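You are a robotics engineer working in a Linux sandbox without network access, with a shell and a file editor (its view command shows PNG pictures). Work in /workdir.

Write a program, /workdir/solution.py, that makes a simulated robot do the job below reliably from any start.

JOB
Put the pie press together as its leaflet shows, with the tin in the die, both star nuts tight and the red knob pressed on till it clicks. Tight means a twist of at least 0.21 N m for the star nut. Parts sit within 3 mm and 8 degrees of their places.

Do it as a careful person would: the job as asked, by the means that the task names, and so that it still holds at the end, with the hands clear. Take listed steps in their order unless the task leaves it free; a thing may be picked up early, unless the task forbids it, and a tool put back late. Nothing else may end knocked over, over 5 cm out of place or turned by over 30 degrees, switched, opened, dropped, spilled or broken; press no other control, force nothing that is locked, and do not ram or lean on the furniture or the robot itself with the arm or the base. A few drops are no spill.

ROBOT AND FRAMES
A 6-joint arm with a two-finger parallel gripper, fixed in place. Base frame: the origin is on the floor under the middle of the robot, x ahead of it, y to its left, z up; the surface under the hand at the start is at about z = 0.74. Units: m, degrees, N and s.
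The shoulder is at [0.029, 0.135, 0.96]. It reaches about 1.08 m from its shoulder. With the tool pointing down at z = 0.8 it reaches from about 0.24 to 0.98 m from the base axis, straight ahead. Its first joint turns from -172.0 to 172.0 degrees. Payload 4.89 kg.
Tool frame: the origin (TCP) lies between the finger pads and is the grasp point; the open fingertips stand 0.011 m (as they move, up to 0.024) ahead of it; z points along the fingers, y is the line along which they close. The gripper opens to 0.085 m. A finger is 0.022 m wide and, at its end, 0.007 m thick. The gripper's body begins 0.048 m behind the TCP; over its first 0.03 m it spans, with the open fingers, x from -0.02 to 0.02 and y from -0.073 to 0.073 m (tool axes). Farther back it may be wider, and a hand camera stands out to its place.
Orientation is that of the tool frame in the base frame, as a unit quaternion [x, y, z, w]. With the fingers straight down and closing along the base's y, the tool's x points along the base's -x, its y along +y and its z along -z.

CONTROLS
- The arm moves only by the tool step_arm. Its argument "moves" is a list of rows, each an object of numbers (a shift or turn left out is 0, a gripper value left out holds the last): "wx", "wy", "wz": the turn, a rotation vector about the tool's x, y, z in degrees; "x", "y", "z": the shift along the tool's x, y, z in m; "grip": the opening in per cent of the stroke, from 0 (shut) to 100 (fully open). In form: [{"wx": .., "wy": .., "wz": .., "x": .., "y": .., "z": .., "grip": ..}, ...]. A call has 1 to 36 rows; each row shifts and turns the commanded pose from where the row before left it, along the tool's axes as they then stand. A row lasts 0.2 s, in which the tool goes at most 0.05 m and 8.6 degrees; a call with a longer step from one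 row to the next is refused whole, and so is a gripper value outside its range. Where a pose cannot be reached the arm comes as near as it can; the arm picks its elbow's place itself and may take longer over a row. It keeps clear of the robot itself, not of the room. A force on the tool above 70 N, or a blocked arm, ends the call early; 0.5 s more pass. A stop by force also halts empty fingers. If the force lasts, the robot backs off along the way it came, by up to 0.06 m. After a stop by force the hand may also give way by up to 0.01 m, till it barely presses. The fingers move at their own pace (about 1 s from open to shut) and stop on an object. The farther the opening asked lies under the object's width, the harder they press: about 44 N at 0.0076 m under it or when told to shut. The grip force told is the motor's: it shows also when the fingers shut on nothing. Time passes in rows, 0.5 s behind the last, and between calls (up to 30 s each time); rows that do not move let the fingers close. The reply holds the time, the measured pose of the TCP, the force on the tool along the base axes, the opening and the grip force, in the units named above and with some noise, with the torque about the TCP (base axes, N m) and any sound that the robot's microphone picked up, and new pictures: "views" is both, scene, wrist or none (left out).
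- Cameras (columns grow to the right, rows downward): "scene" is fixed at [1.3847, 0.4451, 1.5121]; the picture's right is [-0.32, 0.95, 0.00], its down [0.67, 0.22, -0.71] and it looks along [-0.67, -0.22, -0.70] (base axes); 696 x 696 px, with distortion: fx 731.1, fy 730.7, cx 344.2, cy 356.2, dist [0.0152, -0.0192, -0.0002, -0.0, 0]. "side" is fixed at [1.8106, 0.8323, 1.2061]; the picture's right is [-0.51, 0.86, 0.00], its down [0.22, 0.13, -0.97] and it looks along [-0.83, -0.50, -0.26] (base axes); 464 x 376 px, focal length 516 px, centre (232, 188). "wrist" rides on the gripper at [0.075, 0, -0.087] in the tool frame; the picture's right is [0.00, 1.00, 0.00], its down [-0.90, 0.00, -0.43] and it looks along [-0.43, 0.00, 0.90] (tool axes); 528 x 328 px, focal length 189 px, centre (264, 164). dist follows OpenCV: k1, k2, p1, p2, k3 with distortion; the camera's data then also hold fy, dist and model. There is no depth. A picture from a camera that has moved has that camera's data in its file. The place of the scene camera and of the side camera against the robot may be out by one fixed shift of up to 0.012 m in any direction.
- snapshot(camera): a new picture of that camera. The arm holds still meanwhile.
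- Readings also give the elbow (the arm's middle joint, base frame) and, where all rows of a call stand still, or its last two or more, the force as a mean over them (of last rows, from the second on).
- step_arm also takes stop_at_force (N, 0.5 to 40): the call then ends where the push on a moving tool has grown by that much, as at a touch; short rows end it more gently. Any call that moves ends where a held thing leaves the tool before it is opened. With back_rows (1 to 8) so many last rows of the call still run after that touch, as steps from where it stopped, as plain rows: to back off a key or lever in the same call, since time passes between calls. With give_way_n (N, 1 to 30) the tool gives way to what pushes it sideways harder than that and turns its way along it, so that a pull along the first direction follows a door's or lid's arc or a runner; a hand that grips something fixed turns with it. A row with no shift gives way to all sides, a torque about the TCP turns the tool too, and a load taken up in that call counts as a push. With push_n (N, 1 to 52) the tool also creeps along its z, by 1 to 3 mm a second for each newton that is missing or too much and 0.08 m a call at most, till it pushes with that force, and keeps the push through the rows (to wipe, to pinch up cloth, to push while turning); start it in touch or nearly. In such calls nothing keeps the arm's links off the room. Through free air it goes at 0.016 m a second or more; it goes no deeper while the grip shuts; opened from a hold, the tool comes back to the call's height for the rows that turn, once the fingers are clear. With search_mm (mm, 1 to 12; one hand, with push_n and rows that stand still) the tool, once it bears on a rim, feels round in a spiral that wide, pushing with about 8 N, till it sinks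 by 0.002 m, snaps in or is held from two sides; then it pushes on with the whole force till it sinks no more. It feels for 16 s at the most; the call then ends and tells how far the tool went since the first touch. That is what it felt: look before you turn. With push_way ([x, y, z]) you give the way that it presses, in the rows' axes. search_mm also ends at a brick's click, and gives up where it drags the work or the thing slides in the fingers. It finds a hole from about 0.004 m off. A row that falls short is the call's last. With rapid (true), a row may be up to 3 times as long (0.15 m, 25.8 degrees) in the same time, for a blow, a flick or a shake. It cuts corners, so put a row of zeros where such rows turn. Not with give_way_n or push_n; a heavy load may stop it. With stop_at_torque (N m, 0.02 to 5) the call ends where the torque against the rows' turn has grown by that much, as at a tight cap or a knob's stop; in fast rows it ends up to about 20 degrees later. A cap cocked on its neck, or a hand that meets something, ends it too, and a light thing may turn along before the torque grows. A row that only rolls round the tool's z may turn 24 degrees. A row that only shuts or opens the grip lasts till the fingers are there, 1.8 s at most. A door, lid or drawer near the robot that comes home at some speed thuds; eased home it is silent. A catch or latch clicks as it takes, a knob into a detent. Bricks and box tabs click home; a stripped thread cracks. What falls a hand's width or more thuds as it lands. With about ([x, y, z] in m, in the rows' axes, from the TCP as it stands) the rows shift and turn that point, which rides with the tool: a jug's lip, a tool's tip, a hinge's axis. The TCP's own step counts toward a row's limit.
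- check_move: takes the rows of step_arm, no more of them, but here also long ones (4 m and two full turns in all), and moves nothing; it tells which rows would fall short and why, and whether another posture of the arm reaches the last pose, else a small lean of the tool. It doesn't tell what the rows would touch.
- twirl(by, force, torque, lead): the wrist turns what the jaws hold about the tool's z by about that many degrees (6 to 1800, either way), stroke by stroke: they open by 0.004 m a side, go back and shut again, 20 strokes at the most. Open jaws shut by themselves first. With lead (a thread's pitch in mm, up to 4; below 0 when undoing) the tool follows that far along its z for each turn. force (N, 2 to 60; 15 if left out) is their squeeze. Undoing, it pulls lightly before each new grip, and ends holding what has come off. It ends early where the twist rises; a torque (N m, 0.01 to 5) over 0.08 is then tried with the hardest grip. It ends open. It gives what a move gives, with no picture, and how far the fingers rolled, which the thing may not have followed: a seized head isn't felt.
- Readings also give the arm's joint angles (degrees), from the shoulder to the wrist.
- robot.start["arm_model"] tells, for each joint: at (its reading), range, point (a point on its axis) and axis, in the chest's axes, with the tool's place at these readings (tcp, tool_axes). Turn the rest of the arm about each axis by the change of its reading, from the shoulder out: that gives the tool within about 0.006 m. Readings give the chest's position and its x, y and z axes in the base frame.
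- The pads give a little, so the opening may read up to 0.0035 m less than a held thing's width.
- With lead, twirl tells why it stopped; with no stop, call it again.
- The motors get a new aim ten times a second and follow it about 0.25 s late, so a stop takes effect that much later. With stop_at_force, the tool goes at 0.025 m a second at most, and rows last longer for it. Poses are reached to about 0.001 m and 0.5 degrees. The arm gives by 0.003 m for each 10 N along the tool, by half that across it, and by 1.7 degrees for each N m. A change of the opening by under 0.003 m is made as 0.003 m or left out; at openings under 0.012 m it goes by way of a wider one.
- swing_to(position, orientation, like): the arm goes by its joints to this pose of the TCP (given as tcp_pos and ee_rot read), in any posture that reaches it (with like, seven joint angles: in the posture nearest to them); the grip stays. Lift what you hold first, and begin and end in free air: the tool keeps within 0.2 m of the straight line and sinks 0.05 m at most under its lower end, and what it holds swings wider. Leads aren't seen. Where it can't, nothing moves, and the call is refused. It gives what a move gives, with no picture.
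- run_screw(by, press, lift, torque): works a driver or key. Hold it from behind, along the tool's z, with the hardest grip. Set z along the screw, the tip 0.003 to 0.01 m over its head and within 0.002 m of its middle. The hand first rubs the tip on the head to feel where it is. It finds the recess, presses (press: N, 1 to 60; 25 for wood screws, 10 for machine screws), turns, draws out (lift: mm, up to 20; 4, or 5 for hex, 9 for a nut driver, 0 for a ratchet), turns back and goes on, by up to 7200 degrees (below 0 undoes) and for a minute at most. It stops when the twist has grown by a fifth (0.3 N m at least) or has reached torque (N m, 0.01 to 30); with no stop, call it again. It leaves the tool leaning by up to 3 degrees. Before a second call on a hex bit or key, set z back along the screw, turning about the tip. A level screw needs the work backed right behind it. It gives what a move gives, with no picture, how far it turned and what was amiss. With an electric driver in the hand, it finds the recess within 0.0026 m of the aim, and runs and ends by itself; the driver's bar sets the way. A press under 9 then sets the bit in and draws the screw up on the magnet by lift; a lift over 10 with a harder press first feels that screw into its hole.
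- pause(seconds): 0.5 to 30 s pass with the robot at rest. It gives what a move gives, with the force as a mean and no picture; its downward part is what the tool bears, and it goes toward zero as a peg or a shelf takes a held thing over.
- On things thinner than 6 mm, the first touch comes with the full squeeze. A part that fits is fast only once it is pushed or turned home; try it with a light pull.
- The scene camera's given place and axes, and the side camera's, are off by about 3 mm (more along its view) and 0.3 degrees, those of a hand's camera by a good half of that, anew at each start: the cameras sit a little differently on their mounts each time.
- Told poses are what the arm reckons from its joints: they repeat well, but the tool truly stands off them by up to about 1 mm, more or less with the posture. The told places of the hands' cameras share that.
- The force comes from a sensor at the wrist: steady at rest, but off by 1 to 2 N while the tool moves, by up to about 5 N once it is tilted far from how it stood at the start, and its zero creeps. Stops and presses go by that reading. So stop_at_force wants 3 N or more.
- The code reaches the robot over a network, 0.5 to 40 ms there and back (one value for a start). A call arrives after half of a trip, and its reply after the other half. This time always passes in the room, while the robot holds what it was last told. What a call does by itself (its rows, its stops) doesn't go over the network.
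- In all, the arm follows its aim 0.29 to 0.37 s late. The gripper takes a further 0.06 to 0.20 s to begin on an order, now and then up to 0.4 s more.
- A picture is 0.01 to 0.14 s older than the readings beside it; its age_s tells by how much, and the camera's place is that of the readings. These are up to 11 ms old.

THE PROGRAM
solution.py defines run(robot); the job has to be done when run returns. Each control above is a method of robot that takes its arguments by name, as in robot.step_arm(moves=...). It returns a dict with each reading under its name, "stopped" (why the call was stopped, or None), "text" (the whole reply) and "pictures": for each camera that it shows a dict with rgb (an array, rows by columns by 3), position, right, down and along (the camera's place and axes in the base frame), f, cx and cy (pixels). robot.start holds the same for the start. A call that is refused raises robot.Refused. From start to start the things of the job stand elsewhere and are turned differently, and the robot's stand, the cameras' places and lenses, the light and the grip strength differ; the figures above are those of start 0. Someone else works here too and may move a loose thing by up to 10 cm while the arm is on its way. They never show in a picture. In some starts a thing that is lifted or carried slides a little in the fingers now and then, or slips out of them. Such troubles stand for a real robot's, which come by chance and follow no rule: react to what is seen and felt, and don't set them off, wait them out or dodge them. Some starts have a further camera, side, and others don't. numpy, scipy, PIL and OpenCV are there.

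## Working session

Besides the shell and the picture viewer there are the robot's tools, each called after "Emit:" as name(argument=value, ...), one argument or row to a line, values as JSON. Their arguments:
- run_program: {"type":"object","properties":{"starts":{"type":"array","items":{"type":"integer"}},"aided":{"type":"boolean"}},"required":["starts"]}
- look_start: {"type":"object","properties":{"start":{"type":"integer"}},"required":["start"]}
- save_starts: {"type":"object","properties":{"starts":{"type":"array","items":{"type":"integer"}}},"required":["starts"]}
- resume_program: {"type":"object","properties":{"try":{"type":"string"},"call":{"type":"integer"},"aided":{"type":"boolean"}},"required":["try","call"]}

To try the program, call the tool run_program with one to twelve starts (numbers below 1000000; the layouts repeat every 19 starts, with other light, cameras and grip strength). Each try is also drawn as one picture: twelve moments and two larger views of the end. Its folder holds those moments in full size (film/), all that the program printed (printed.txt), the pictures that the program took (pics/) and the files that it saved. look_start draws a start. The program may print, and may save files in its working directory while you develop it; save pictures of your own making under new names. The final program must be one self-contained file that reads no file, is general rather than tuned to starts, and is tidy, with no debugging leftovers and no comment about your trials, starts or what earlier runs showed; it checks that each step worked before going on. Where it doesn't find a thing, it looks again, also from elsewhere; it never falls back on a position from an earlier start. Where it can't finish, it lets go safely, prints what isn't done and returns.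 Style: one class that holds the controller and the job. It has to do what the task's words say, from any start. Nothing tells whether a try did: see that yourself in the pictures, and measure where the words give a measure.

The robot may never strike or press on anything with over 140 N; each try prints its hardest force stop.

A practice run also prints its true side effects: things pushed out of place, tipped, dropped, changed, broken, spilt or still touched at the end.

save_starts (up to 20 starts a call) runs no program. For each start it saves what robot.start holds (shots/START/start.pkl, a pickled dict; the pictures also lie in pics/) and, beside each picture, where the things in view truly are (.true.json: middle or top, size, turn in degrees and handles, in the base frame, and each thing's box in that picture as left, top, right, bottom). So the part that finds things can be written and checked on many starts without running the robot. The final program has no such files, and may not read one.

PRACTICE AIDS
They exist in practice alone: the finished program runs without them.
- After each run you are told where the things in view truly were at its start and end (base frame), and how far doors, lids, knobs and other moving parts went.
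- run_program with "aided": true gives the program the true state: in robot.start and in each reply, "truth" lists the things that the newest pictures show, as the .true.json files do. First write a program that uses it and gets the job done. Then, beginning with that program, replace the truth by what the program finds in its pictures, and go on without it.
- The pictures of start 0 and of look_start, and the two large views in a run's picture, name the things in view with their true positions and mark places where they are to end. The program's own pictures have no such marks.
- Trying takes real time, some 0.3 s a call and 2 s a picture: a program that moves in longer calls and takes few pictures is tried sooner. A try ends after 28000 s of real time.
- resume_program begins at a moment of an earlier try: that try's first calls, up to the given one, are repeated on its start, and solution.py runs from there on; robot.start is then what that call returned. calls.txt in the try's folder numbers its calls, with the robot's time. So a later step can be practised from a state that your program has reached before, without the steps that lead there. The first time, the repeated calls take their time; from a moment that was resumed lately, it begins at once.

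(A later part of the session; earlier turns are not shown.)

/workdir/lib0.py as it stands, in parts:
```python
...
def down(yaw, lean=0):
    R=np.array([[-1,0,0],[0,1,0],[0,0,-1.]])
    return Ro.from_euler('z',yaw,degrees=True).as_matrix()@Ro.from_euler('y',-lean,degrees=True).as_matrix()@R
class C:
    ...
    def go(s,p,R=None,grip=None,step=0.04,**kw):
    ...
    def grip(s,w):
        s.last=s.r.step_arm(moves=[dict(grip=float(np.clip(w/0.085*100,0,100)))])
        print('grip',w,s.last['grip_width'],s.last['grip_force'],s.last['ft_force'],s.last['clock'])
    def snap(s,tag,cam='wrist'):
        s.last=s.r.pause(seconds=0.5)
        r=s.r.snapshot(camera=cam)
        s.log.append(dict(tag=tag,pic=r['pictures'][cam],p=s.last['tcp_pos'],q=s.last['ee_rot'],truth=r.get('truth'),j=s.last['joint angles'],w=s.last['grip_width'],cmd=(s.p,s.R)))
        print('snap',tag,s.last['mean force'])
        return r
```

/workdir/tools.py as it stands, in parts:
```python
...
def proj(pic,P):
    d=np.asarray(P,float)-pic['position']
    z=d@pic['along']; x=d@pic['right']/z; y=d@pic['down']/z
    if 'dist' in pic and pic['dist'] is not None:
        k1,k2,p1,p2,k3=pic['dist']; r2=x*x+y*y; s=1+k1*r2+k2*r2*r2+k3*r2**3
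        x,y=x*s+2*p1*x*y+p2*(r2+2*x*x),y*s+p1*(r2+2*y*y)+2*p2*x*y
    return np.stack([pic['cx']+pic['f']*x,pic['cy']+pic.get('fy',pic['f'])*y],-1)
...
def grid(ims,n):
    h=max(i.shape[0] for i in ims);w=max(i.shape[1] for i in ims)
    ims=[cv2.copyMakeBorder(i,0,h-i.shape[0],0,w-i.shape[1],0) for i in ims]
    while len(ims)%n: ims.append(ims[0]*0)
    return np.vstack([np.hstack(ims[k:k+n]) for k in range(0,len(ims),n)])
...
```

View /workdir/v/a.png

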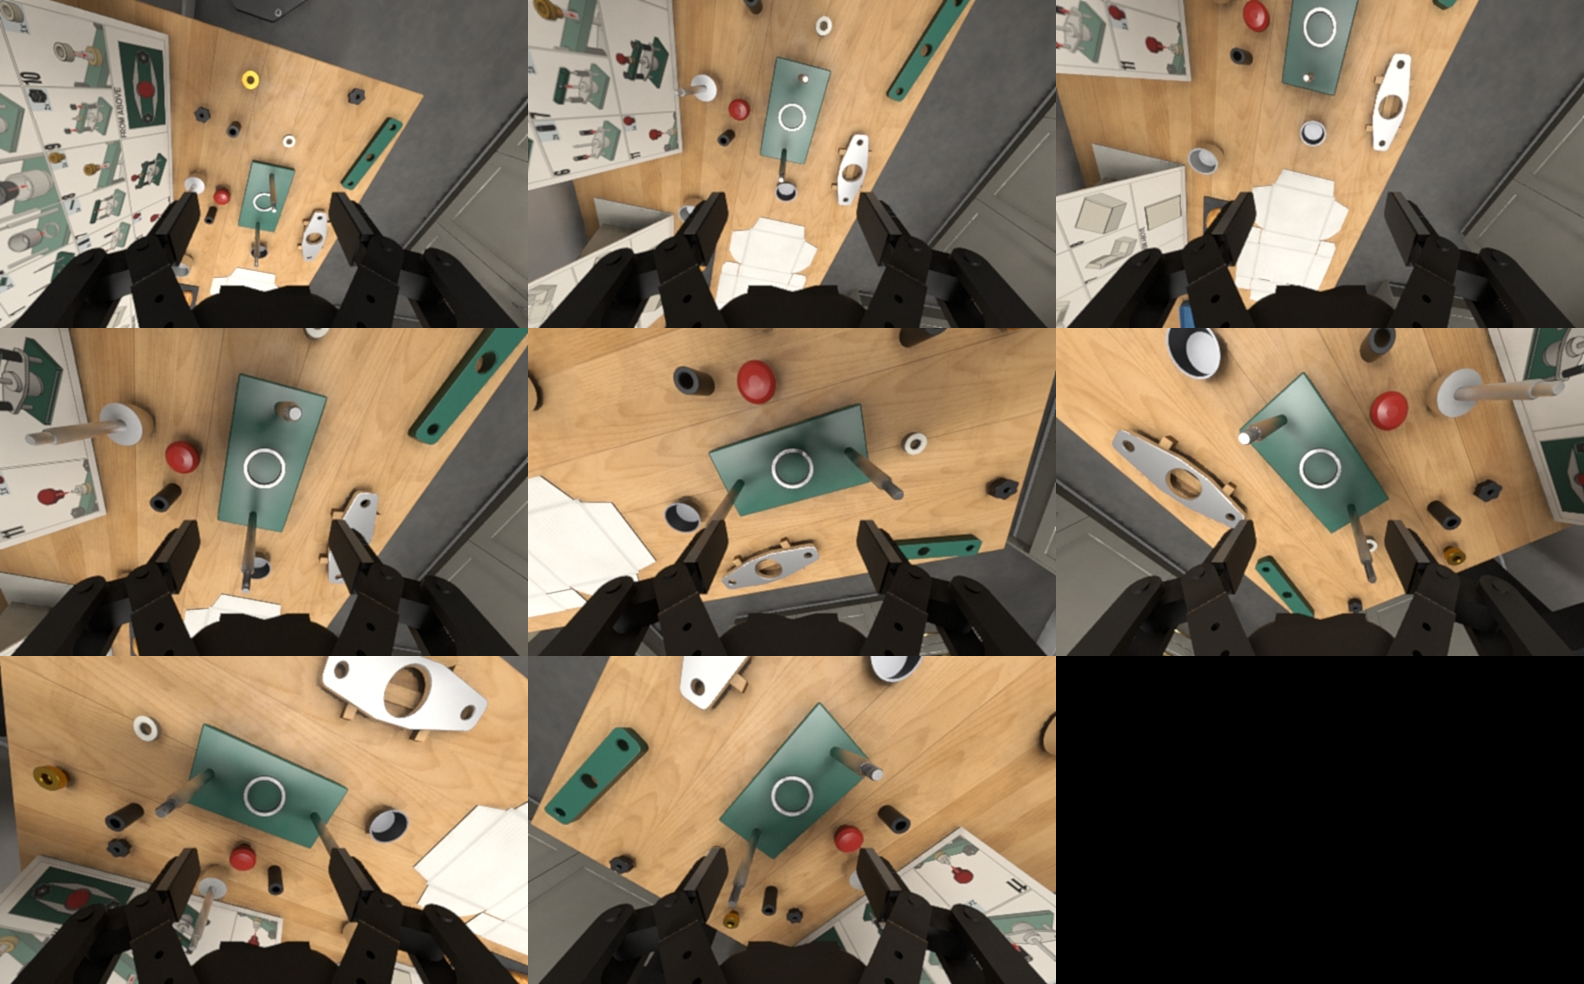

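```bash
cd /workdir; mkdir -p src; cat > src/a_geom.py <<'E'
"""Puts the pie press together, following its leaflet.

The parts are known by their shapes. They are found in the pictures by colour and outline, measured
closely with the wrist camera (which first calibrates itself on the press), fitted by feel, and
checked by depth, force, sound and sight.

Lengths are in metres and angles in degrees; the tables of shapes are in millimetres.
Poses are 4 x 4 matrices. A part's own frame has its origin in the middle of its underside.
"""
from types import SimpleNamespace as Record

import cv2
import numpy as np
from scipy import ndimage
from scipy.spatial.transform import Rotation

MM = 0.001
UP = np.array([0.0, 0.0, 1.0])
TABLE = 0.74


# ---------------------------------------------------------------------------- poses

def pose(position=(0, 0, 0), turn=(0, 0, 0)):
    """A pose from a position and a rotation vector."""
    out = np.eye(4)
    out[:3, :3] = Rotation.from_rotvec(np.array(turn, float), degrees=True).as_matrix()
    out[:3, 3] = position
    return out


def standing(x, y, z, yaw=0.0):
    return pose((x, y, z), (0, 0, yaw))


def inverse(frame):
    out = np.eye(4)
    out[:3, :3] = frame[:3, :3].T
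    out[:3, 3] = -frame[:3, :3].T @ frame[:3, 3]
    return out


def apply(frame, points):
    return np.asarray(points, float) @ frame[:3, :3].T + frame[:3, 3]


def shifted(frame, shift):
    out = frame.copy()
    out[:3, 3] += shift
    return out


def turn_of(frame):
    return Rotation.from_matrix(frame[:3, :3]).as_rotvec(degrees=True)


def yaw_of(frame):
    return np.degrees(np.arctan2(frame[1, 0], frame[0, 0]))


def tilt_of(frame):
    return np.degrees(np.arccos(np.clip(frame[2, 2], -1, 1)))


def wrap(angle, period=360.0):
    return (angle + period / 2) % period - period / 2


def unit(vectors):
    return vectors / (np.linalg.norm(vectors, axis=-1, keepdims=True) + 1e-12)


def apart(a, b):
    """The level distance between two poses."""
    return np.linalg.norm(a[:2, 3] - b[:2, 3])


E
cat > src/b_shapes.py <<'E'
# ---------------------------------------------------------------------------- shapes

CELL = 0.25  # mm, the grain of the look-up images that tell a solid's inside


def raster(outline, holes=()):
    """A test for points (in mm) that lie well inside an outline and outside its round holes."""
    low = np.min(outline, axis=0) - 1
    size = ((np.max(outline, axis=0) + 1 - low) / CELL).astype(int) + 1
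    image = np.zeros(size[::-1], np.uint8)
    cv2.fillPoly(image, [np.round((outline - low) / CELL).astype(np.int32)], 1)
    for x, y, radius in holes:
        cv2.circle(image, [int(round(c)) for c in ((x, y) - low) / CELL], int(radius / CELL), 0, -1)
    image = cv2.erode(image, np.ones((5, 5), np.uint8)).astype(bool)

    def inside(a, b):
        column = np.clip((a - low[0]) / CELL + 0.5, 0, size[0] - 1).astype(int)
        row = np.clip((b - low[1]) / CELL + 0.5, 0, size[1] - 1).astype(int)
        return image[row, column]
    return inside


def circle(radius, spacing=1.5):
    """Outward directions round a circle."""
    angles = np.linspace(0, 2 * np.pi, int(np.clip(2 * np.pi * radius / spacing, 20, 72)), endpoint=False)
    return np.stack([np.cos(angles), np.sin(angles), 0 * angles], axis=1)


def edge(points, normal_a, normal_b, crease):
    """Points on the line between two faces. A crease always shows, another edge only as an outline."""
    normal_a, normal_b = np.broadcast_to(normal_a, points.shape), np.broadcast_to(normal_b, points.shape)
    return np.column_stack([points * MM, unit(np.cross(normal_a, normal_b)), normal_a, normal_b,
                            np.full(len(points), float(crease))])


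def lathe(profile, creases, x=0.0):
    """A solid of revolution. The (radius, height) profile runs up the outside and down the bore."""
    profile = np.array(profile, float)
    centre = np.array([x, 0.0, 0.0])
    sides = np.roll(profile, -1, axis=0) - profile
    normals = unit(np.stack([sides[:, 1], -sides[:, 0]], axis=1))
    edges = []
    for i, (radius, height) in enumerate(profile):
        if radius > 0:
            out = circle(radius)
            before, after = (out * n[0] + UP * n[1] for n in (normals[i - 1], normals[i]))
            edges.append(edge(centre + out * radius + UP * height, before, after, i in creases))
    section = raster(np.where(profile[:, :1] == 0, profile - (2, 0), profile))
    return Record(edges=edges, walls=[(x, a, a + s) for a, s in zip(profile, sides) if s[1] > 2.5],
                  inside=lambda p: section(np.hypot(p[..., 0] - x, p[..., 1]), p[..., 2]))


def prism(outline, bottom, top, holes=(), spacing=3.0):
    """An upright prism on an anticlockwise outline, with round holes (x, y, radius) through it."""
    ring = np.vstack([outline, outline[:1]])
    along = np.append(0, np.cumsum(np.linalg.norm(np.diff(ring, axis=0), axis=1)))

    def at(s):
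        return np.stack([np.interp(s % along[-1], along, ring[:, k]) for k in (0, 1)] + [0 * s], axis=1)
    steps = np.arange(spacing / 2, along[-1], spacing)
    out = np.cross(unit(at(steps + 0.2) - at(steps - 0.2)), UP)
    edges = [edge(at(steps) + UP * top, out, UP, True), edge(at(steps) + UP * bottom, out, -UP, False)]
    for x, y, radius in holes:
        out = circle(radius)
        edges += [edge((x, y, height) + out * radius, -out, face, True)
                  for height, face in ((top, UP), (bottom, -UP))]
    section = raster(outline, holes)
    return Record(edges=edges, walls=[], inside=lambda p: (
        section(p[..., 0], p[..., 1]) & (p[..., 2] > bottom + 0.4) & (p[..., 2] < top - 0.4)))


def rounded(corners, radius):
    """The outline of a convex polygon with rounded corners, from the middles of its corner arcs."""
    rim = np.array(corners, float)[:, None] + radius * circle(50)[:, :2]
    return cv2.convexHull(rim.reshape(-1, 2).astype(np.float32))[:, 0].astype(float)


def mirrored(*corners):
    return [(sx * x, sy * y) for x, y in corners for sx in (1, -1) for sy in (1, -1)]


def star(mean, depth):
    angles = np.linspace(0, 2 * np.pi, 120, endpoint=False)
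    return (mean + depth * np.cos(6 * angles))[:, None] * np.stack([np.cos(angles), np.sin(angles)], axis=1)


def shape(*solids, **facts):
    edges = np.vstack([e for solid in solids for e in solid.edges])
    return Record(solids=solids, edges=edges, height=edges[:, 2].max(), **facts)


POST = 73.0
POST_PROFILE = [(0, 14), (6, 14), (6, 116), (4, 119), (4, 139), (3, 140), (0, 140)]
SHAPES = {
    'base': shape(prism(rounded(mirrored((94, 49)), 1), 0, 14),
                  lathe([(21, 14), (26, 14), (26, 20), (21, 20)], (2, 3)),
                  lathe(POST_PROFILE, (5,), POST), lathe(POST_PROFILE, (5,), -POST)),
    'die': shape(lathe([(0, 0), (19.7, 0), (19.7, 6), (30, 6), (30, 36), (26, 36), (19, 16), (0, 16)], (4, 5, 6))),
    'tin': shape(lathe([(0, 0), (19, 0), (25.3, 21), (24, 21), (18, 1), (0, 1)], (2, 4))),
    'plate': shape(prism(rounded(mirrored((81, 8), (21, 22)), 7), 0, 8,
                         [(0, 0, 23.3), (POST, 0, 7.3), (-POST, 0, 7.3)])),
    'punch': shape(lathe([(0, 0), (17, 0), (21.5, 22), (21.5, 36), (6, 36), (6, 110), (4, 112), (4, 123), (3, 124),
                          (0, 124)], (3, 8))),
    'sleeve': shape(lathe([(6.5, 0), (11.5, 0), (11.5, 43), (6.5, 43)], (2, 3))),
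    'crosshead': shape(prism(rounded(mirrored((80, 8)), 8), 0, 16, [(0, 0, 10.3), (POST, 0, 7.3), (-POST, 0, 7.3)])),
    'bush': shape(lathe([(6.5, 0), (9, 0), (9, 12), (14.5, 12), (14.5, 22), (6.5, 22)], (4, 5))),
    'nut': shape(prism(star(14.5, 1.5), 5, 16, [(0, 0, 4.8)], 1.5),
                 lathe([(4, 0), (10, 0), (10, 6), (4, 6)], ())),
    'collar': shape(lathe([(6.5, 0), (12.5, 0), (12.5, 12), (6.5, 12)], (2, 3))),
    'knob': shape(lathe([(4, 0), (11.5, 0), (11.5, 13), (19.8, 17), (19.8, 28), (15, 33), (6.5, 35), (0, 35), (0, 12),
                         (4, 12)], ())),
}


def visible_edges(model, eye):
    """Points and directions of the edges that show from the point eye, in the shape's own frame."""
    rows = model.edges
    sight = eye - rows[:, :3]
    front_a, front_b = (sight * rows[:, 6:9]).sum(1) > 0, (sight * rows[:, 9:12]).sum(1) > 0
    found = [rows[np.where(rows[:, 12] > 0, front_a | front_b, front_a != front_b), :6]]
    for x, (r0, z0), (r1, z1) in (wall for solid in model.solids for wall in solid.walls):
        ex, ey, ez = eye / MM - (x, 0, 0)
        graze = (r0 + (r1 - r0) / (z1 - z0) * (ez - z0)) / max(np.hypot(ex, ey), 1e-6)
        if abs(graze) < 1:
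            count = int((z1 - z0) / 2.5) + 1
            for angle in np.arctan2(ey, ex) + np.array([1, -1]) * np.arccos(graze):
                out = np.array([np.cos(angle), np.sin(angle), 0])
                start, run = out * r0 + (x, 0, z0), out * (r1 - r0) + UP * (z1 - z0)
                line = start + (np.arange(count)[:, None] + 0.5) / count * run
                found.append(np.column_stack([line * MM, np.tile(unit(run), (count, 1))]))
    found = np.vstack(found)
    found = found[~shadowed(model, found[:, :3], eye)]
    return found[:, :3], found[:, 3:]


RAY_STEPS = np.concatenate([np.arange(1.0, 12), np.arange(12.0, 60, 2), np.arange(60.0, 160, 4)])


def shadowed(model, points, eye):
    """Which points the shape hides from the eye, all in the shape's own frame."""
    rays = points[:, None] / MM + unit(eye - points)[:, None] * RAY_STEPS[:, None]
    return np.any([solid.inside(rays).any(axis=1) for solid in model.solids], axis=0)


E
cat > src/c_hand.py <<'E'
# ---------------------------------------------------------------------------- hand and arm

STROKE = 0.085
CAMERA_MOUNT = pose((0.075, 0, -0.087)) @ pose(turn=(0, -25.5, 0)) @ pose(turn=(0, 0, 90))


def fingertip(width):
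    """How far the fingertips stand ahead of the TCP at this opening."""
    return np.sqrt(0.0571 ** 2 - (width / 2 - 0.0049) ** 2) - 0.0333


def hand_boxes(width):
    """The hand as boxes (low corner, high corner) in the tool frame: the pads come first."""
    half, tip = width / 2 / MM, fingertip(width) / MM
    finger = [[(-11, half, tip - 38), (11, half + 7, tip)],
              [(-8, half + 7, tip - 38), (8, half + 14, tip - 4)],
              [(-20, max(half - 8, 0), tip - 56), (20, half + 15, tip - 37)],
              [(-14, half, tip - 70), (14, half + 34, tip - 38)],
              [(-20, 0, -100), (20, max(half + 32, 68), tip - 66)],
              [(-20, 0, -100), (20, half + 5, tip - 56 if half > 20 else -48)]]
    boxes = [box for (x0, y0, z0), (x1, y1, z1) in finger
             for box in ([(x0, y0, z0), (x1, y1, z1)], [(x0, -y1, z0), (x1, -y0, z1)])]
    return np.array(boxes + [[(-20, -25, -100), (20, 25, -47)]]) * MM


E
cat > src/d_vision.py <<'E'
# ---------------------------------------------------------------------------- pictures

def make_view(picture, tool=None, width=STROKE):
    """A picture with its gradients. A wrist picture keeps the tool's pose, a fixed one its own."""
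    frame = np.eye(4)
    frame[:3, :3] = Rotation.from_matrix(
        np.column_stack([picture['right'], picture['down'], picture['along']])).as_matrix()
    frame[:3, 3] = picture['position']
    rgb = cv2.GaussianBlur(picture['rgb'].astype(np.float32), (0, 0), 0.6)
    slopes = [cv2.Scharr(rgb, -1, *axis, scale=1 / 32) for axis in ((1, 0), (0, 1))]
    return Record(rgb=rgb, slopes=slopes, level=cv2.GaussianBlur(rgb.mean(axis=2), (0, 0), 2.0) + 25,
                  camera=frame, tool=tool, width=width, dist=picture.get('dist'),
                  focal=np.array([picture['f'], picture.get('fy', picture['f'])]),
                  centre=np.array([picture['cx'], picture['cy']]) - 0.5)


def project(view, points):
    """The pixels of points given in the camera's frame."""
    flat = points[..., :2] / np.maximum(points[..., 2:], 1e-3)
    if view.dist is not None:
        k1, k2, p1, p2, k3 = view.dist
        r2 = np.minimum((flat ** 2).sum(axis=-1, keepdims=True), 1.5)
        skew = 2 * flat * (flat @ (p2, p1))[..., None] + r2 * (p2, p1)
        flat = flat * (1 + k1 * r2 + k2 * r2 ** 2 + k3 * r2 ** 3) + skew
    return flat * view.focal + view.centre


def sample(image, pixels, how=cv2.INTER_LINEAR):
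    """An image's values at a two-dimensional array of pixels."""
    return cv2.remap(image, np.clip(pixels, -9999, 9999).astype(np.float32), None, how)


def in_sight(view, points):
    """Which points (in the camera's frame) lie in the picture and are not behind the hand."""
    pixels = project(view, points)
    seen = (points[..., 2] > 0.02) & np.all((pixels > 3) & (pixels < np.array(view.rgb.shape[1::-1]) - 4), axis=-1)
    if view.tool is not None:
        mount = inverse(view.tool) @ view.camera
        rays = points @ mount[:3, :3].T + 1e-9
        for low, high in hand_boxes(view.width):
            a, b = (low - MM - mount[:3, 3]) / rays, (high + MM - mount[:3, 3]) / rays
            enter, leave = np.minimum(a, b).max(axis=-1), np.maximum(a, b).min(axis=-1)
            seen &= (enter > leave) | (enter > 1) | (leave < 0)
    return seen


def outline_in(view, model, placed, covers=()):
    """The edges of a shape that a view shows: their points, pixels and normals in the picture.

    placed is the shape's pose in the camera's frame; covers are (shape, pose) pairs that may hide it.
    """
    points, directions = visible_edges(model, inverse(placed)[:3, 3])
    keep = in_sight(view, apply(placed, points))
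    for other, where in covers:
        to_other = inverse(where) @ view.camera
        keep[keep] = ~shadowed(other, apply(to_other @ placed, points[keep]), to_other[:3, 3])
    points, directions = points[keep], directions[keep]
    pixels = project(view, apply(placed, points))
    along = unit(project(view, apply(placed, points + directions * 1e-4)) - pixels)
    return points, pixels, along[:, ::-1] * (1, -1)


def edge_strength(view, pixels, normals):
    """How clearly the picture has an edge with these normals at these pixels, and its contrast."""
    du, dv = (sample(slope, pixels, cv2.INTER_CUBIC) for slope in view.slopes)
    nu, nv = normals[:, None, :1], normals[:, None, 1:]
    across = np.linalg.norm(du * nu + dv * nv, axis=-1)
    lengthwise = np.linalg.norm(dv * nu - du * nv, axis=-1)
    clear = np.maximum(across - 1.5 * lengthwise, 0) / sample(view.level, pixels)
    return clear / (clear + 0.05), across


def find_edges(view, pixels, normals, reach):
    """For each edge point, how far along its normal the picture's edge lies, and how clear that is."""
    steps = np.arange(-reach - 0.25, reach + 0.3, 0.25)
    clear, contrast = edge_strength(view, pixels[:, None] + steps[:, None] * normals[:, None], normals)
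    peak = (contrast[:, 1:-1] >= contrast[:, :-2]) & (contrast[:, 1:-1] > contrast[:, 2:])
    merit = peak * clear[:, 1:-1] * np.exp(-0.5 * (steps[1:-1] / reach) ** 2)
    rows, best = np.arange(len(pixels)), merit.argmax(axis=1) + 1
    before, top, after = (contrast[rows, best + k] for k in (-1, 0, 1))
    between = np.clip(0.5 * (before - after) / np.minimum(before - 2 * top + after, -1e-6), -1, 1)
    return steps[best] + 0.25 * between, clear[rows, best] * peak[rows, best - 1]


def fit(model, views, place, spread, reaches=(4, 2.5, 1.5, 1.5), covers=()):
    """Fits a shape's edges to pictures.

    place(x, view) gives the shape's pose in the camera's frame for the unknowns x, which are expected
    within spread of zero. Returns x, the share of the edges that the pictures confirm, and their number.
    """
    spread = np.array(spread, float)
    x, share, count = np.zeros(len(spread)), 0.0, 0
    for reach in reaches:
        matches = []
        for view in views:
            points, pixels, normals = outline_in(view, model, place(x, view), covers)
            if len(points) > 5:
                offsets, weights = find_edges(view, pixels, normals, reach)
                matches.append((view, points, normals, (pixels * normals).sum(axis=1) + offsets, weights))
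        if not matches:
            return x, 0.0, 0

        def misses(y):
            return np.concatenate([(project(view, apply(place(y, view), points)) * normals).sum(axis=1) - goal
                                   for view, points, normals, goal, _ in matches])
        clear = np.concatenate([match[-1] for match in matches])
        miss = misses(x)
        slopes = np.column_stack([misses(x + step) - miss for step in np.diag(spread * 0.01)]) * 100
        for scale in np.array([0.6, 0.4, 0.3, 0.3]) * reach:
            weights = clear / (1 + (miss / scale) ** 2) ** 2
            step = np.linalg.solve(slopes.T @ (slopes * weights[:, None]) + np.eye(len(x)),
                                   -slopes.T @ (weights * miss) - x / spread)
            x, miss = x + step * spread, miss + slopes @ step
        share, count = np.mean(np.minimum(clear / 0.5, 1) * np.exp(-0.5 * (miss / 0.7) ** 2)), len(miss)
    return x, share, count


E
cat > dev.py <<'E'
import glob,pickle
from tools import grid
exec(''.join(open(f).read() for f in sorted(glob.glob('/workdir/src/[a-e]_*.py'))))
NAMES={'pie press base':'base','bottom die':'die','party pie tin':'tin','crimping plate':'plate','top punch':'punch','crosshead':'crosshead','guide bush':'bush','stop collar':'collar','spacer sleeve':'sleeve','star nut':'nut','palm knob':'knob','pie press leaflet':'leaflet'}
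def load(path):
    L=pickle.load(open(path,'rb')); V=[];T={}
    W=[l for l in L if 'pic' in l and l['pic']['rgb'].shape[0]==328]
    b=np.mean([(make_view(l['pic']).camera@inverse(CAMERA_MOUNT))[:3,3]-l['p'] for l in W],0)
    for l in L:
        for t in (l.get('truth') or l.get('start',{}).get('truth') or []):
            if t['name'] in NAMES and l['tag'] in('start','high','low','end'): T[(NAMES[t['name']],tuple(t['centre']))]=standing(*t['centre'][:2],t['foot_top_z'][0],t['yaw'])
    for l in W:
        v=make_view(l['pic'],None,l.get('w',STROKE)); v.tool=shifted(v.camera@inverse(CAMERA_MOUNT),-b); v.camera=v.tool@CAMERA_MOUNT; v.tag=l['tag']; v.raw=l['pic']['rgb']; V.append(v)
    return L,V,[(k[0],p) for k,p in T.items()],b
def draw(view,items,centre=None,half=60,scale=4,gamma=.7,covers=()):
    im=(255*(np.clip(view.rgb if not hasattr(view,'raw') else view.raw,0,255)[:,:,::-1]/255.)**gamma).astype(np.uint8)
    if centre is None: o=np.zeros(2); size=(im.shape[1]*scale,im.shape[0]*scale)
    else: o=project(view,apply(inverse(view.camera),centre))-half; size=(2*half*scale,)*2
    im=cv2.warpAffine(im,np.array([[scale,0,-o[0]*scale],[0,scale,-o[1]*scale]]),size,flags=cv2.INTER_CUBIC)
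    for m,p in items:
        pts,px,n=outline_in(view,m,inverse(view.camera)@p,covers)
        for q in (px-o)*scale: cv2.circle(im,(int(q[0]*16),int(q[1]*16)),12,(255,0,255),-1,cv2.LINE_AA,4)
    return im
def calib(V,B,model=None):
    def place(x,v): return inverse(v.tool@CAMERA_MOUNT@pose(x[4:7],x[7:10]))@B@standing(*x[:4])
    x,s,n=fit(model or SHAPES['base'],V,place,[.005,.005,.002,2]+[.002]*3+[.25]*3,(5,3,2,1.5,1.5))
    for v in V: v.camera=v.tool@CAMERA_MOUNT@pose(x[4:7],x[7:10])
    return x,s,n,B@standing(*x[:4])
E
cat > t1.py <<'E'
from dev import *
import time
np.set_printoptions(precision=2,suppress=True,linewidth=150)
for i in range(19,29):
    L,V,T,b=load(f'runs/005_start{i}/log.pkl'); B=[p for n,p in T if n=='base'][0]
    t=time.time(); x,s,n,B2=calib(V[1:],B)
    print(i,'base',(B2[:3,3]-B[:3,3])*1000,round(x[3],2),'b',b*1000,'cam',x[4:7]*1000,x[7:],round(s,2),n,round(time.time()-t,1))
    if i==27: cv2.imwrite('v/a.png',grid([draw(v,[(SHAPES['base'],B2)],B2[:3,3]+[0,0,.05],100,4) for v in (V[3],V[5],V[4],V[7])],2))
E
python3 t1.py
```

```text
19 base [-0.47 -0.03  2.15] -0.14 b [0.92 1.3  0.88] cam [ 0.1  -0.53  2.09] [-0.2   0.12  0.2 ] 0.75 4751 0.3
20 base [-0.32  0.57  1.34] 0.34 b [-0.07 -1.3   0.86] cam [-0.6  -0.95  0.84] [-0.17  0.04 -0.01] 0.75 4597 0.2
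21 base [nan nan nan] nan b [-1.28 -0.83  0.62] cam [nan nan nan] [nan nan nan] 0.0 0 0.1
22 base [-0.29 -0.04  0.38] 0.08 b [-0.38 -1.38  0.67] cam [-1.48 -3.01 -1.2 ] [-0.2   0.22 -0.27] 0.72 4629 0.2
23 base [nan nan nan] nan b [ 0.2  -1.4   0.73] cam [nan nan nan] [nan nan nan] 0.0 0 0.1
24 base [-0.55 -0.07  4.22] -0.13 b [-0.43 -1.43  0.63] cam [ 0.82 -1.59  3.99] [-0.49  0.11  0.14] 0.68 4593 0.2
25 base [-0.    0.25  3.3 ] -0.14 b [-0.28  1.14  0.72] cam [-0.78 -0.17  3.49] [-0.05  0.18 -0.37] 0.74 4529 0.2
26 base [0.8  0.29 3.7 ] -0.07 b [-1.23 -0.74  0.73] cam [ 0.06 -2.46  2.99] [-0.19 -0.1   0.12] 0.7 5027 0.2
27 base [ 0.19 -0.22  0.53] -0.45 b [-0.68  1.29  0.72] cam [-0.43 -3.01 -0.77] [-0.49  0.06  0.04] 0.7 4755 0.2
28 base [-0.56 -0.19  2.64] -0.01 b [-0.92  1.2   0.86] cam [ 0.13 -3.35  1.37] [-0.26  0.12  0.05] 0.74 4494 0.2<string>:315: RuntimeWarning: invalid value encountered in divide
```

View /workdir/v/a.png

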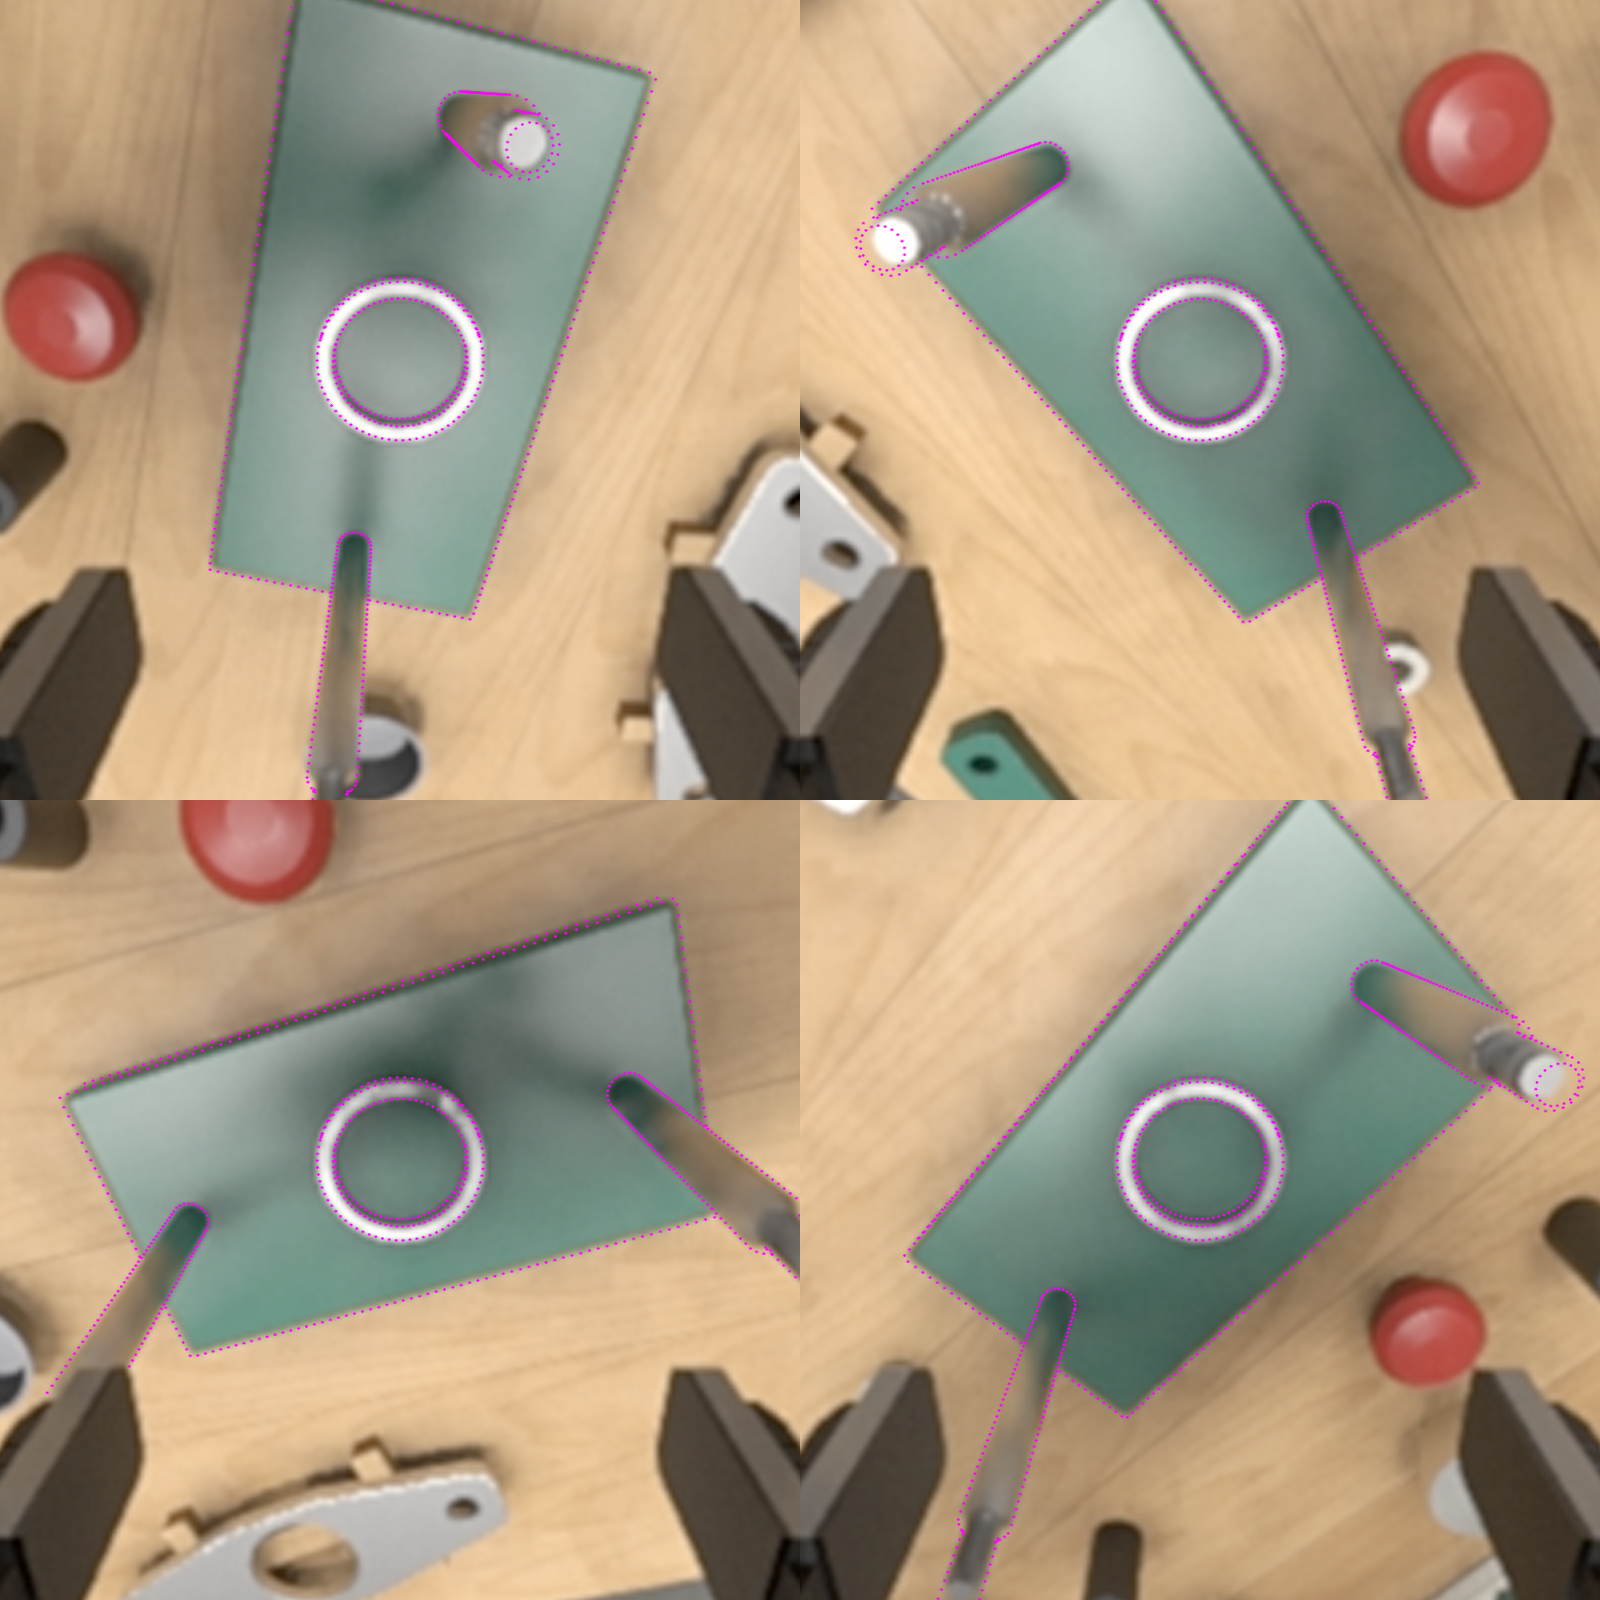

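```bash
cd /workdir; sed -i 's/np.clip(pixels, -9999, 9999).astype(np.float32), None, how)/np.clip(pixels, -9999, 9999).astype(np.float32), None, how,\n                     borderMode=cv2.BORDER_REPLICATE)/' src/d_vision.py
cat lib0.py > solution.py; cat >> solution.py <<'E'
F=open('out.txt','w'); P=print
def print(*a): P(*a,file=F,flush=True)
def run(robot):
    c=C(robot)
    T=robot.start['truth']
    b=[t for t in T if t['name']=='pie press base'][0]
    x,y,_=b['centre']; az=(b['yaw']+90)%180-90; u=np.array([np.cos(np.radians(az)),np.sin(np.radians(az))]); w=np.array([-u[1],u[0]])
    c.log.append(dict(tag='start',start={k:v for k,v in robot.start.items()}))
    c.go([c.p[0],c.p[1],1.05]); c.go([x,y,1.04],down(az)); c.snap('high')
    for a,l in ((0,0),(0,-25),(0,25),(90,0),(90,-25),(150,0),(-90,0),(-90,25),(-150,0)):
        if a==-90 and l==0: c.go([x,y,0.90],down(az))
        c.go([x,y,0.91],down(az+a,l)); c.snap('low')
    c.go([x,y,0.91],down(az))
    for s in (-1,1):
        q=np.array([x,y])+s*.073*u
        for a,l in ((0,0),(0,35),(90,0),(-90,0)):
            c.go([*q,0.905],down(az+a,l)); c.go([*q,0.885]); c.snap('post');c.go([*q,0.905])
        c.go([*q,0.905],down(az))
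    c.go([x,y,0.83],down(az+45),step=.02); c.snap('ring'); c.go([x,y,0.80]); c.snap('ring')
    def touch(tag,p,z,wd):
        c.grip(wd); c.go([*p,z+0.032]); 
        c.go([*p,z+0.005],step=.001,stop_at_force=4); r=robot.pause(seconds=1); print('TOUCH',tag,wd,r['grip_width'],r['tcp_pos'],r['mean force'],c.last['text'][:200].replace('\n',' | ')); c.go([*p,z+0.04])
    for wd in (0,0.012): touch('base',(x,y),.754,wd)
    touch('ring',(x,y),.76,0.04)
    c.go([x,y,0.93]); 
    q=np.array([x,y])+.073*u; c.grip(0); c.go([*q,0.93]); touch('post',q,.88,0); c.go([*q,0.95])
    c.go([.46,.15,.95],down(0)); 
    for wd in (0,0.03,0.06,0.085): touch('table',(.46,.15),.74,wd)
    c.go([.46,.15,.95])
    q=np.array([t for t in T if t['name']=='top punch'][0]['centre'][:2])
    for a,l in ((0,0),(0,35),(0,-25),(90,0),(-90,0)):
        c.go([*q,0.905],down(a,l)); c.go([*q,0.865]); c.snap('punch');c.go([*q,0.905])
    c.go([*q,0.95],down(0))
    pickle.dump(c.log,open('log.pkl','wb'))
E
```

```text
(no output)
```

Emit:
run_program(
  starts=[39],
  aided=true,
)

```text
start 39: the program ran to its end; ended at 202 s after 153 calls; force stops 0; side effects: none; picture: runs/006_start39/film.png
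truly, at the start (base frame, m): pie press base middle [0.669, 0.185, 0.81], turned -177.0 degrees; bottom die middle [0.645, 0.053, 0.758], turned 78.0 degrees; party pie tin middle [0.848, 0.04, 0.751], turned 79.0 degrees; crimping plate middle [0.802, 0.312, 0.756], turned -170.0 degrees; top punch middle [0.457, 0.044, 0.802], turned -55.0 degrees; crosshead middle [0.581, 0.341, 0.748], turned 179.0 degrees; guide bush middle [0.712, 0.393, 0.751], turned 150.0 degrees; stop collar middle [0.561, 0.092, 0.746], turned 132.0 degrees; spacer sleeve middle [0.806, 0.107, 0.761], turned -48.0 degrees; spacer sleeve middle [0.871, 0.135, 0.761], turned -65.0 degrees; star nut middle [0.437, 0.376, 0.748], turned -127.0 degrees; star nut middle [0.512, 0.23, 0.748], turned 70.0 degrees; palm knob middle [0.634, 0.283, 0.757], turned 105.0 degrees; pie press leaflet middle [0.713, -0.124, 0.873], turned 178.0 degrees
truly, at the end (base frame, m): pie press base middle [0.669, 0.185, 0.81], turned -177.0 degrees; bottom die middle [0.645, 0.053, 0.758], turned 78.0 degrees; party pie tin middle [0.848, 0.04, 0.751], turned 79.0 degrees; crimping plate middle [0.802, 0.312, 0.756], turned -170.0 degrees; top punch middle [0.457, 0.044, 0.802], turned -55.0 degrees; crosshead middle [0.581, 0.341, 0.748], turned 179.0 degrees; guide bush middle [0.712, 0.393, 0.751], turned 150.0 degrees; stop collar middle [0.561, 0.092, 0.746], turned 132.0 degrees; spacer sleeve middle [0.806, 0.107, 0.761], turned -48.0 degrees; spacer sleeve middle [0.871, 0.135, 0.761], turned -65.0 degrees; star nut middle [0.437, 0.376, 0.748], turned -127.0 degrees; star nut middle [0.512, 0.23, 0.748], turned 70.0 degrees; palm knob middle [0.634, 0.283, 0.757], turned 105.0 degrees; pie press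 leaflet middle [0.713, -0.124, 0.873], turned 178.0 degrees
truly, parts that move: white pastry box lid flap turns from 90 (shut) to 0 (open) degrees: 0 at the start, 0 to 0 on the way, 0 at the end
```

```bash
cd /workdir; grep TOUCH runs/006_start39/out.txt | cut -c1-130; cat > t2.py <<'E'
from dev import *
np.set_printoptions(precision=2,suppress=True,linewidth=150)
L,V,T,b=load('runs/006_start39/log.pkl'); B=[p for n,p in T if n=='base'][0];P=[p for n,p in T if n=='punch'][0]
x,s,n,B2=calib(V[:10],B); print((B2[:3,3]-B[:3,3])*1000,x[4:7]*1000,x[7:],s,b*1000)
for v in V: v.camera=v.tool@CAMERA_MOUNT@pose(x[4:7],x[7:10])
ims=[]
for v in V:
    if v.tag=='post' and len(ims)<4: ims.append(draw(v,[(SHAPES['base'],B2)],v.tool[:3,3]-[0,0,.025],40,5))
    if v.tag=='punch' and len(ims)<6: ims.append(draw(v,[(SHAPES['punch'],P)],v.tool[:3,3]-[0,0,.02],40,5))
    if v.tag=='punch' and len(ims)==6: ims.append(draw(v,[(SHAPES['punch'],P)],P[:3,3]+[0,0,.02],40,5))
v=[v for v in V if v.tag=='ring'][1]; ims.append(draw(v,[(SHAPES['base'],B2)],B2[:3,3]+[0,0,.02],40,5))
cv2.imwrite('v/a.png',grid(ims,4))
E
python3 t2.py
```

```text
TOUCH base 0 0.0 [0.6692, 0.1852, 0.7827] [-0.31, 0.11, 0.85] clock: 103.4 | tcp_pos: [0.6692, 0.1852, 0.7826] | ee_rot: [-0.403, 
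TOUCH base 0.012 0.012 [0.6689, 0.185, 0.7831] [-0.04, 0.13, 0.87] clock: 109.6 | tcp_pos: [0.6689, 0.1851, 0.783] | ee_rot: [-0.4
TOUCH ring 0.04 0.04 [0.6692, 0.185, 0.7873] [-0.18, 0.77, 0.67] clock: 116.4 | tcp_pos: [0.6692, 0.185, 0.7872] | ee_rot: [-0.403
TOUCH post 0 0.0 [0.7418, 0.1889, 0.9035] [-0.43, -0.02, 0.35] clock: 127.6 | tcp_pos: [0.7418, 0.189, 0.9035] | ee_rot: [-0.403, 
TOUCH table 0 0.0 [0.4595, 0.1491, 0.7636] [-0.2, -0.1, 0.87] clock: 138.4 | tcp_pos: [0.4594, 0.1491, 0.7636] | ee_rot: [-0.003, 
TOUCH table 0.03 0.03 [0.4599, 0.1505, 0.7633] [-0.07, 0.58, 0.66] clock: 145.7 | tcp_pos: [0.4599, 0.1505, 0.7633] | ee_rot: [-0.
TOUCH table 0.06 0.06 [0.4604, 0.1495, 0.7586] [0.04, 0.65, 0.96] clock: 154.3 | tcp_pos: [0.4604, 0.1495, 0.7586] | ee_rot: [-0.0
TOUCH table 0.085 0.0848 [0.4595, 0.1501, 0.7508] [0.53, 0.13, 1.52] clock: 164.5 | tcp_pos: [0.4595, 0.1501, 0.7508] | ee_rot: [-
[-0.37  1.01  3.19] [-2.27 -1.77 -1.72] [-0.25 -0.16 -0.1 ] 0.6920424771014909 [-1.72  0.42  0.8 ]
```

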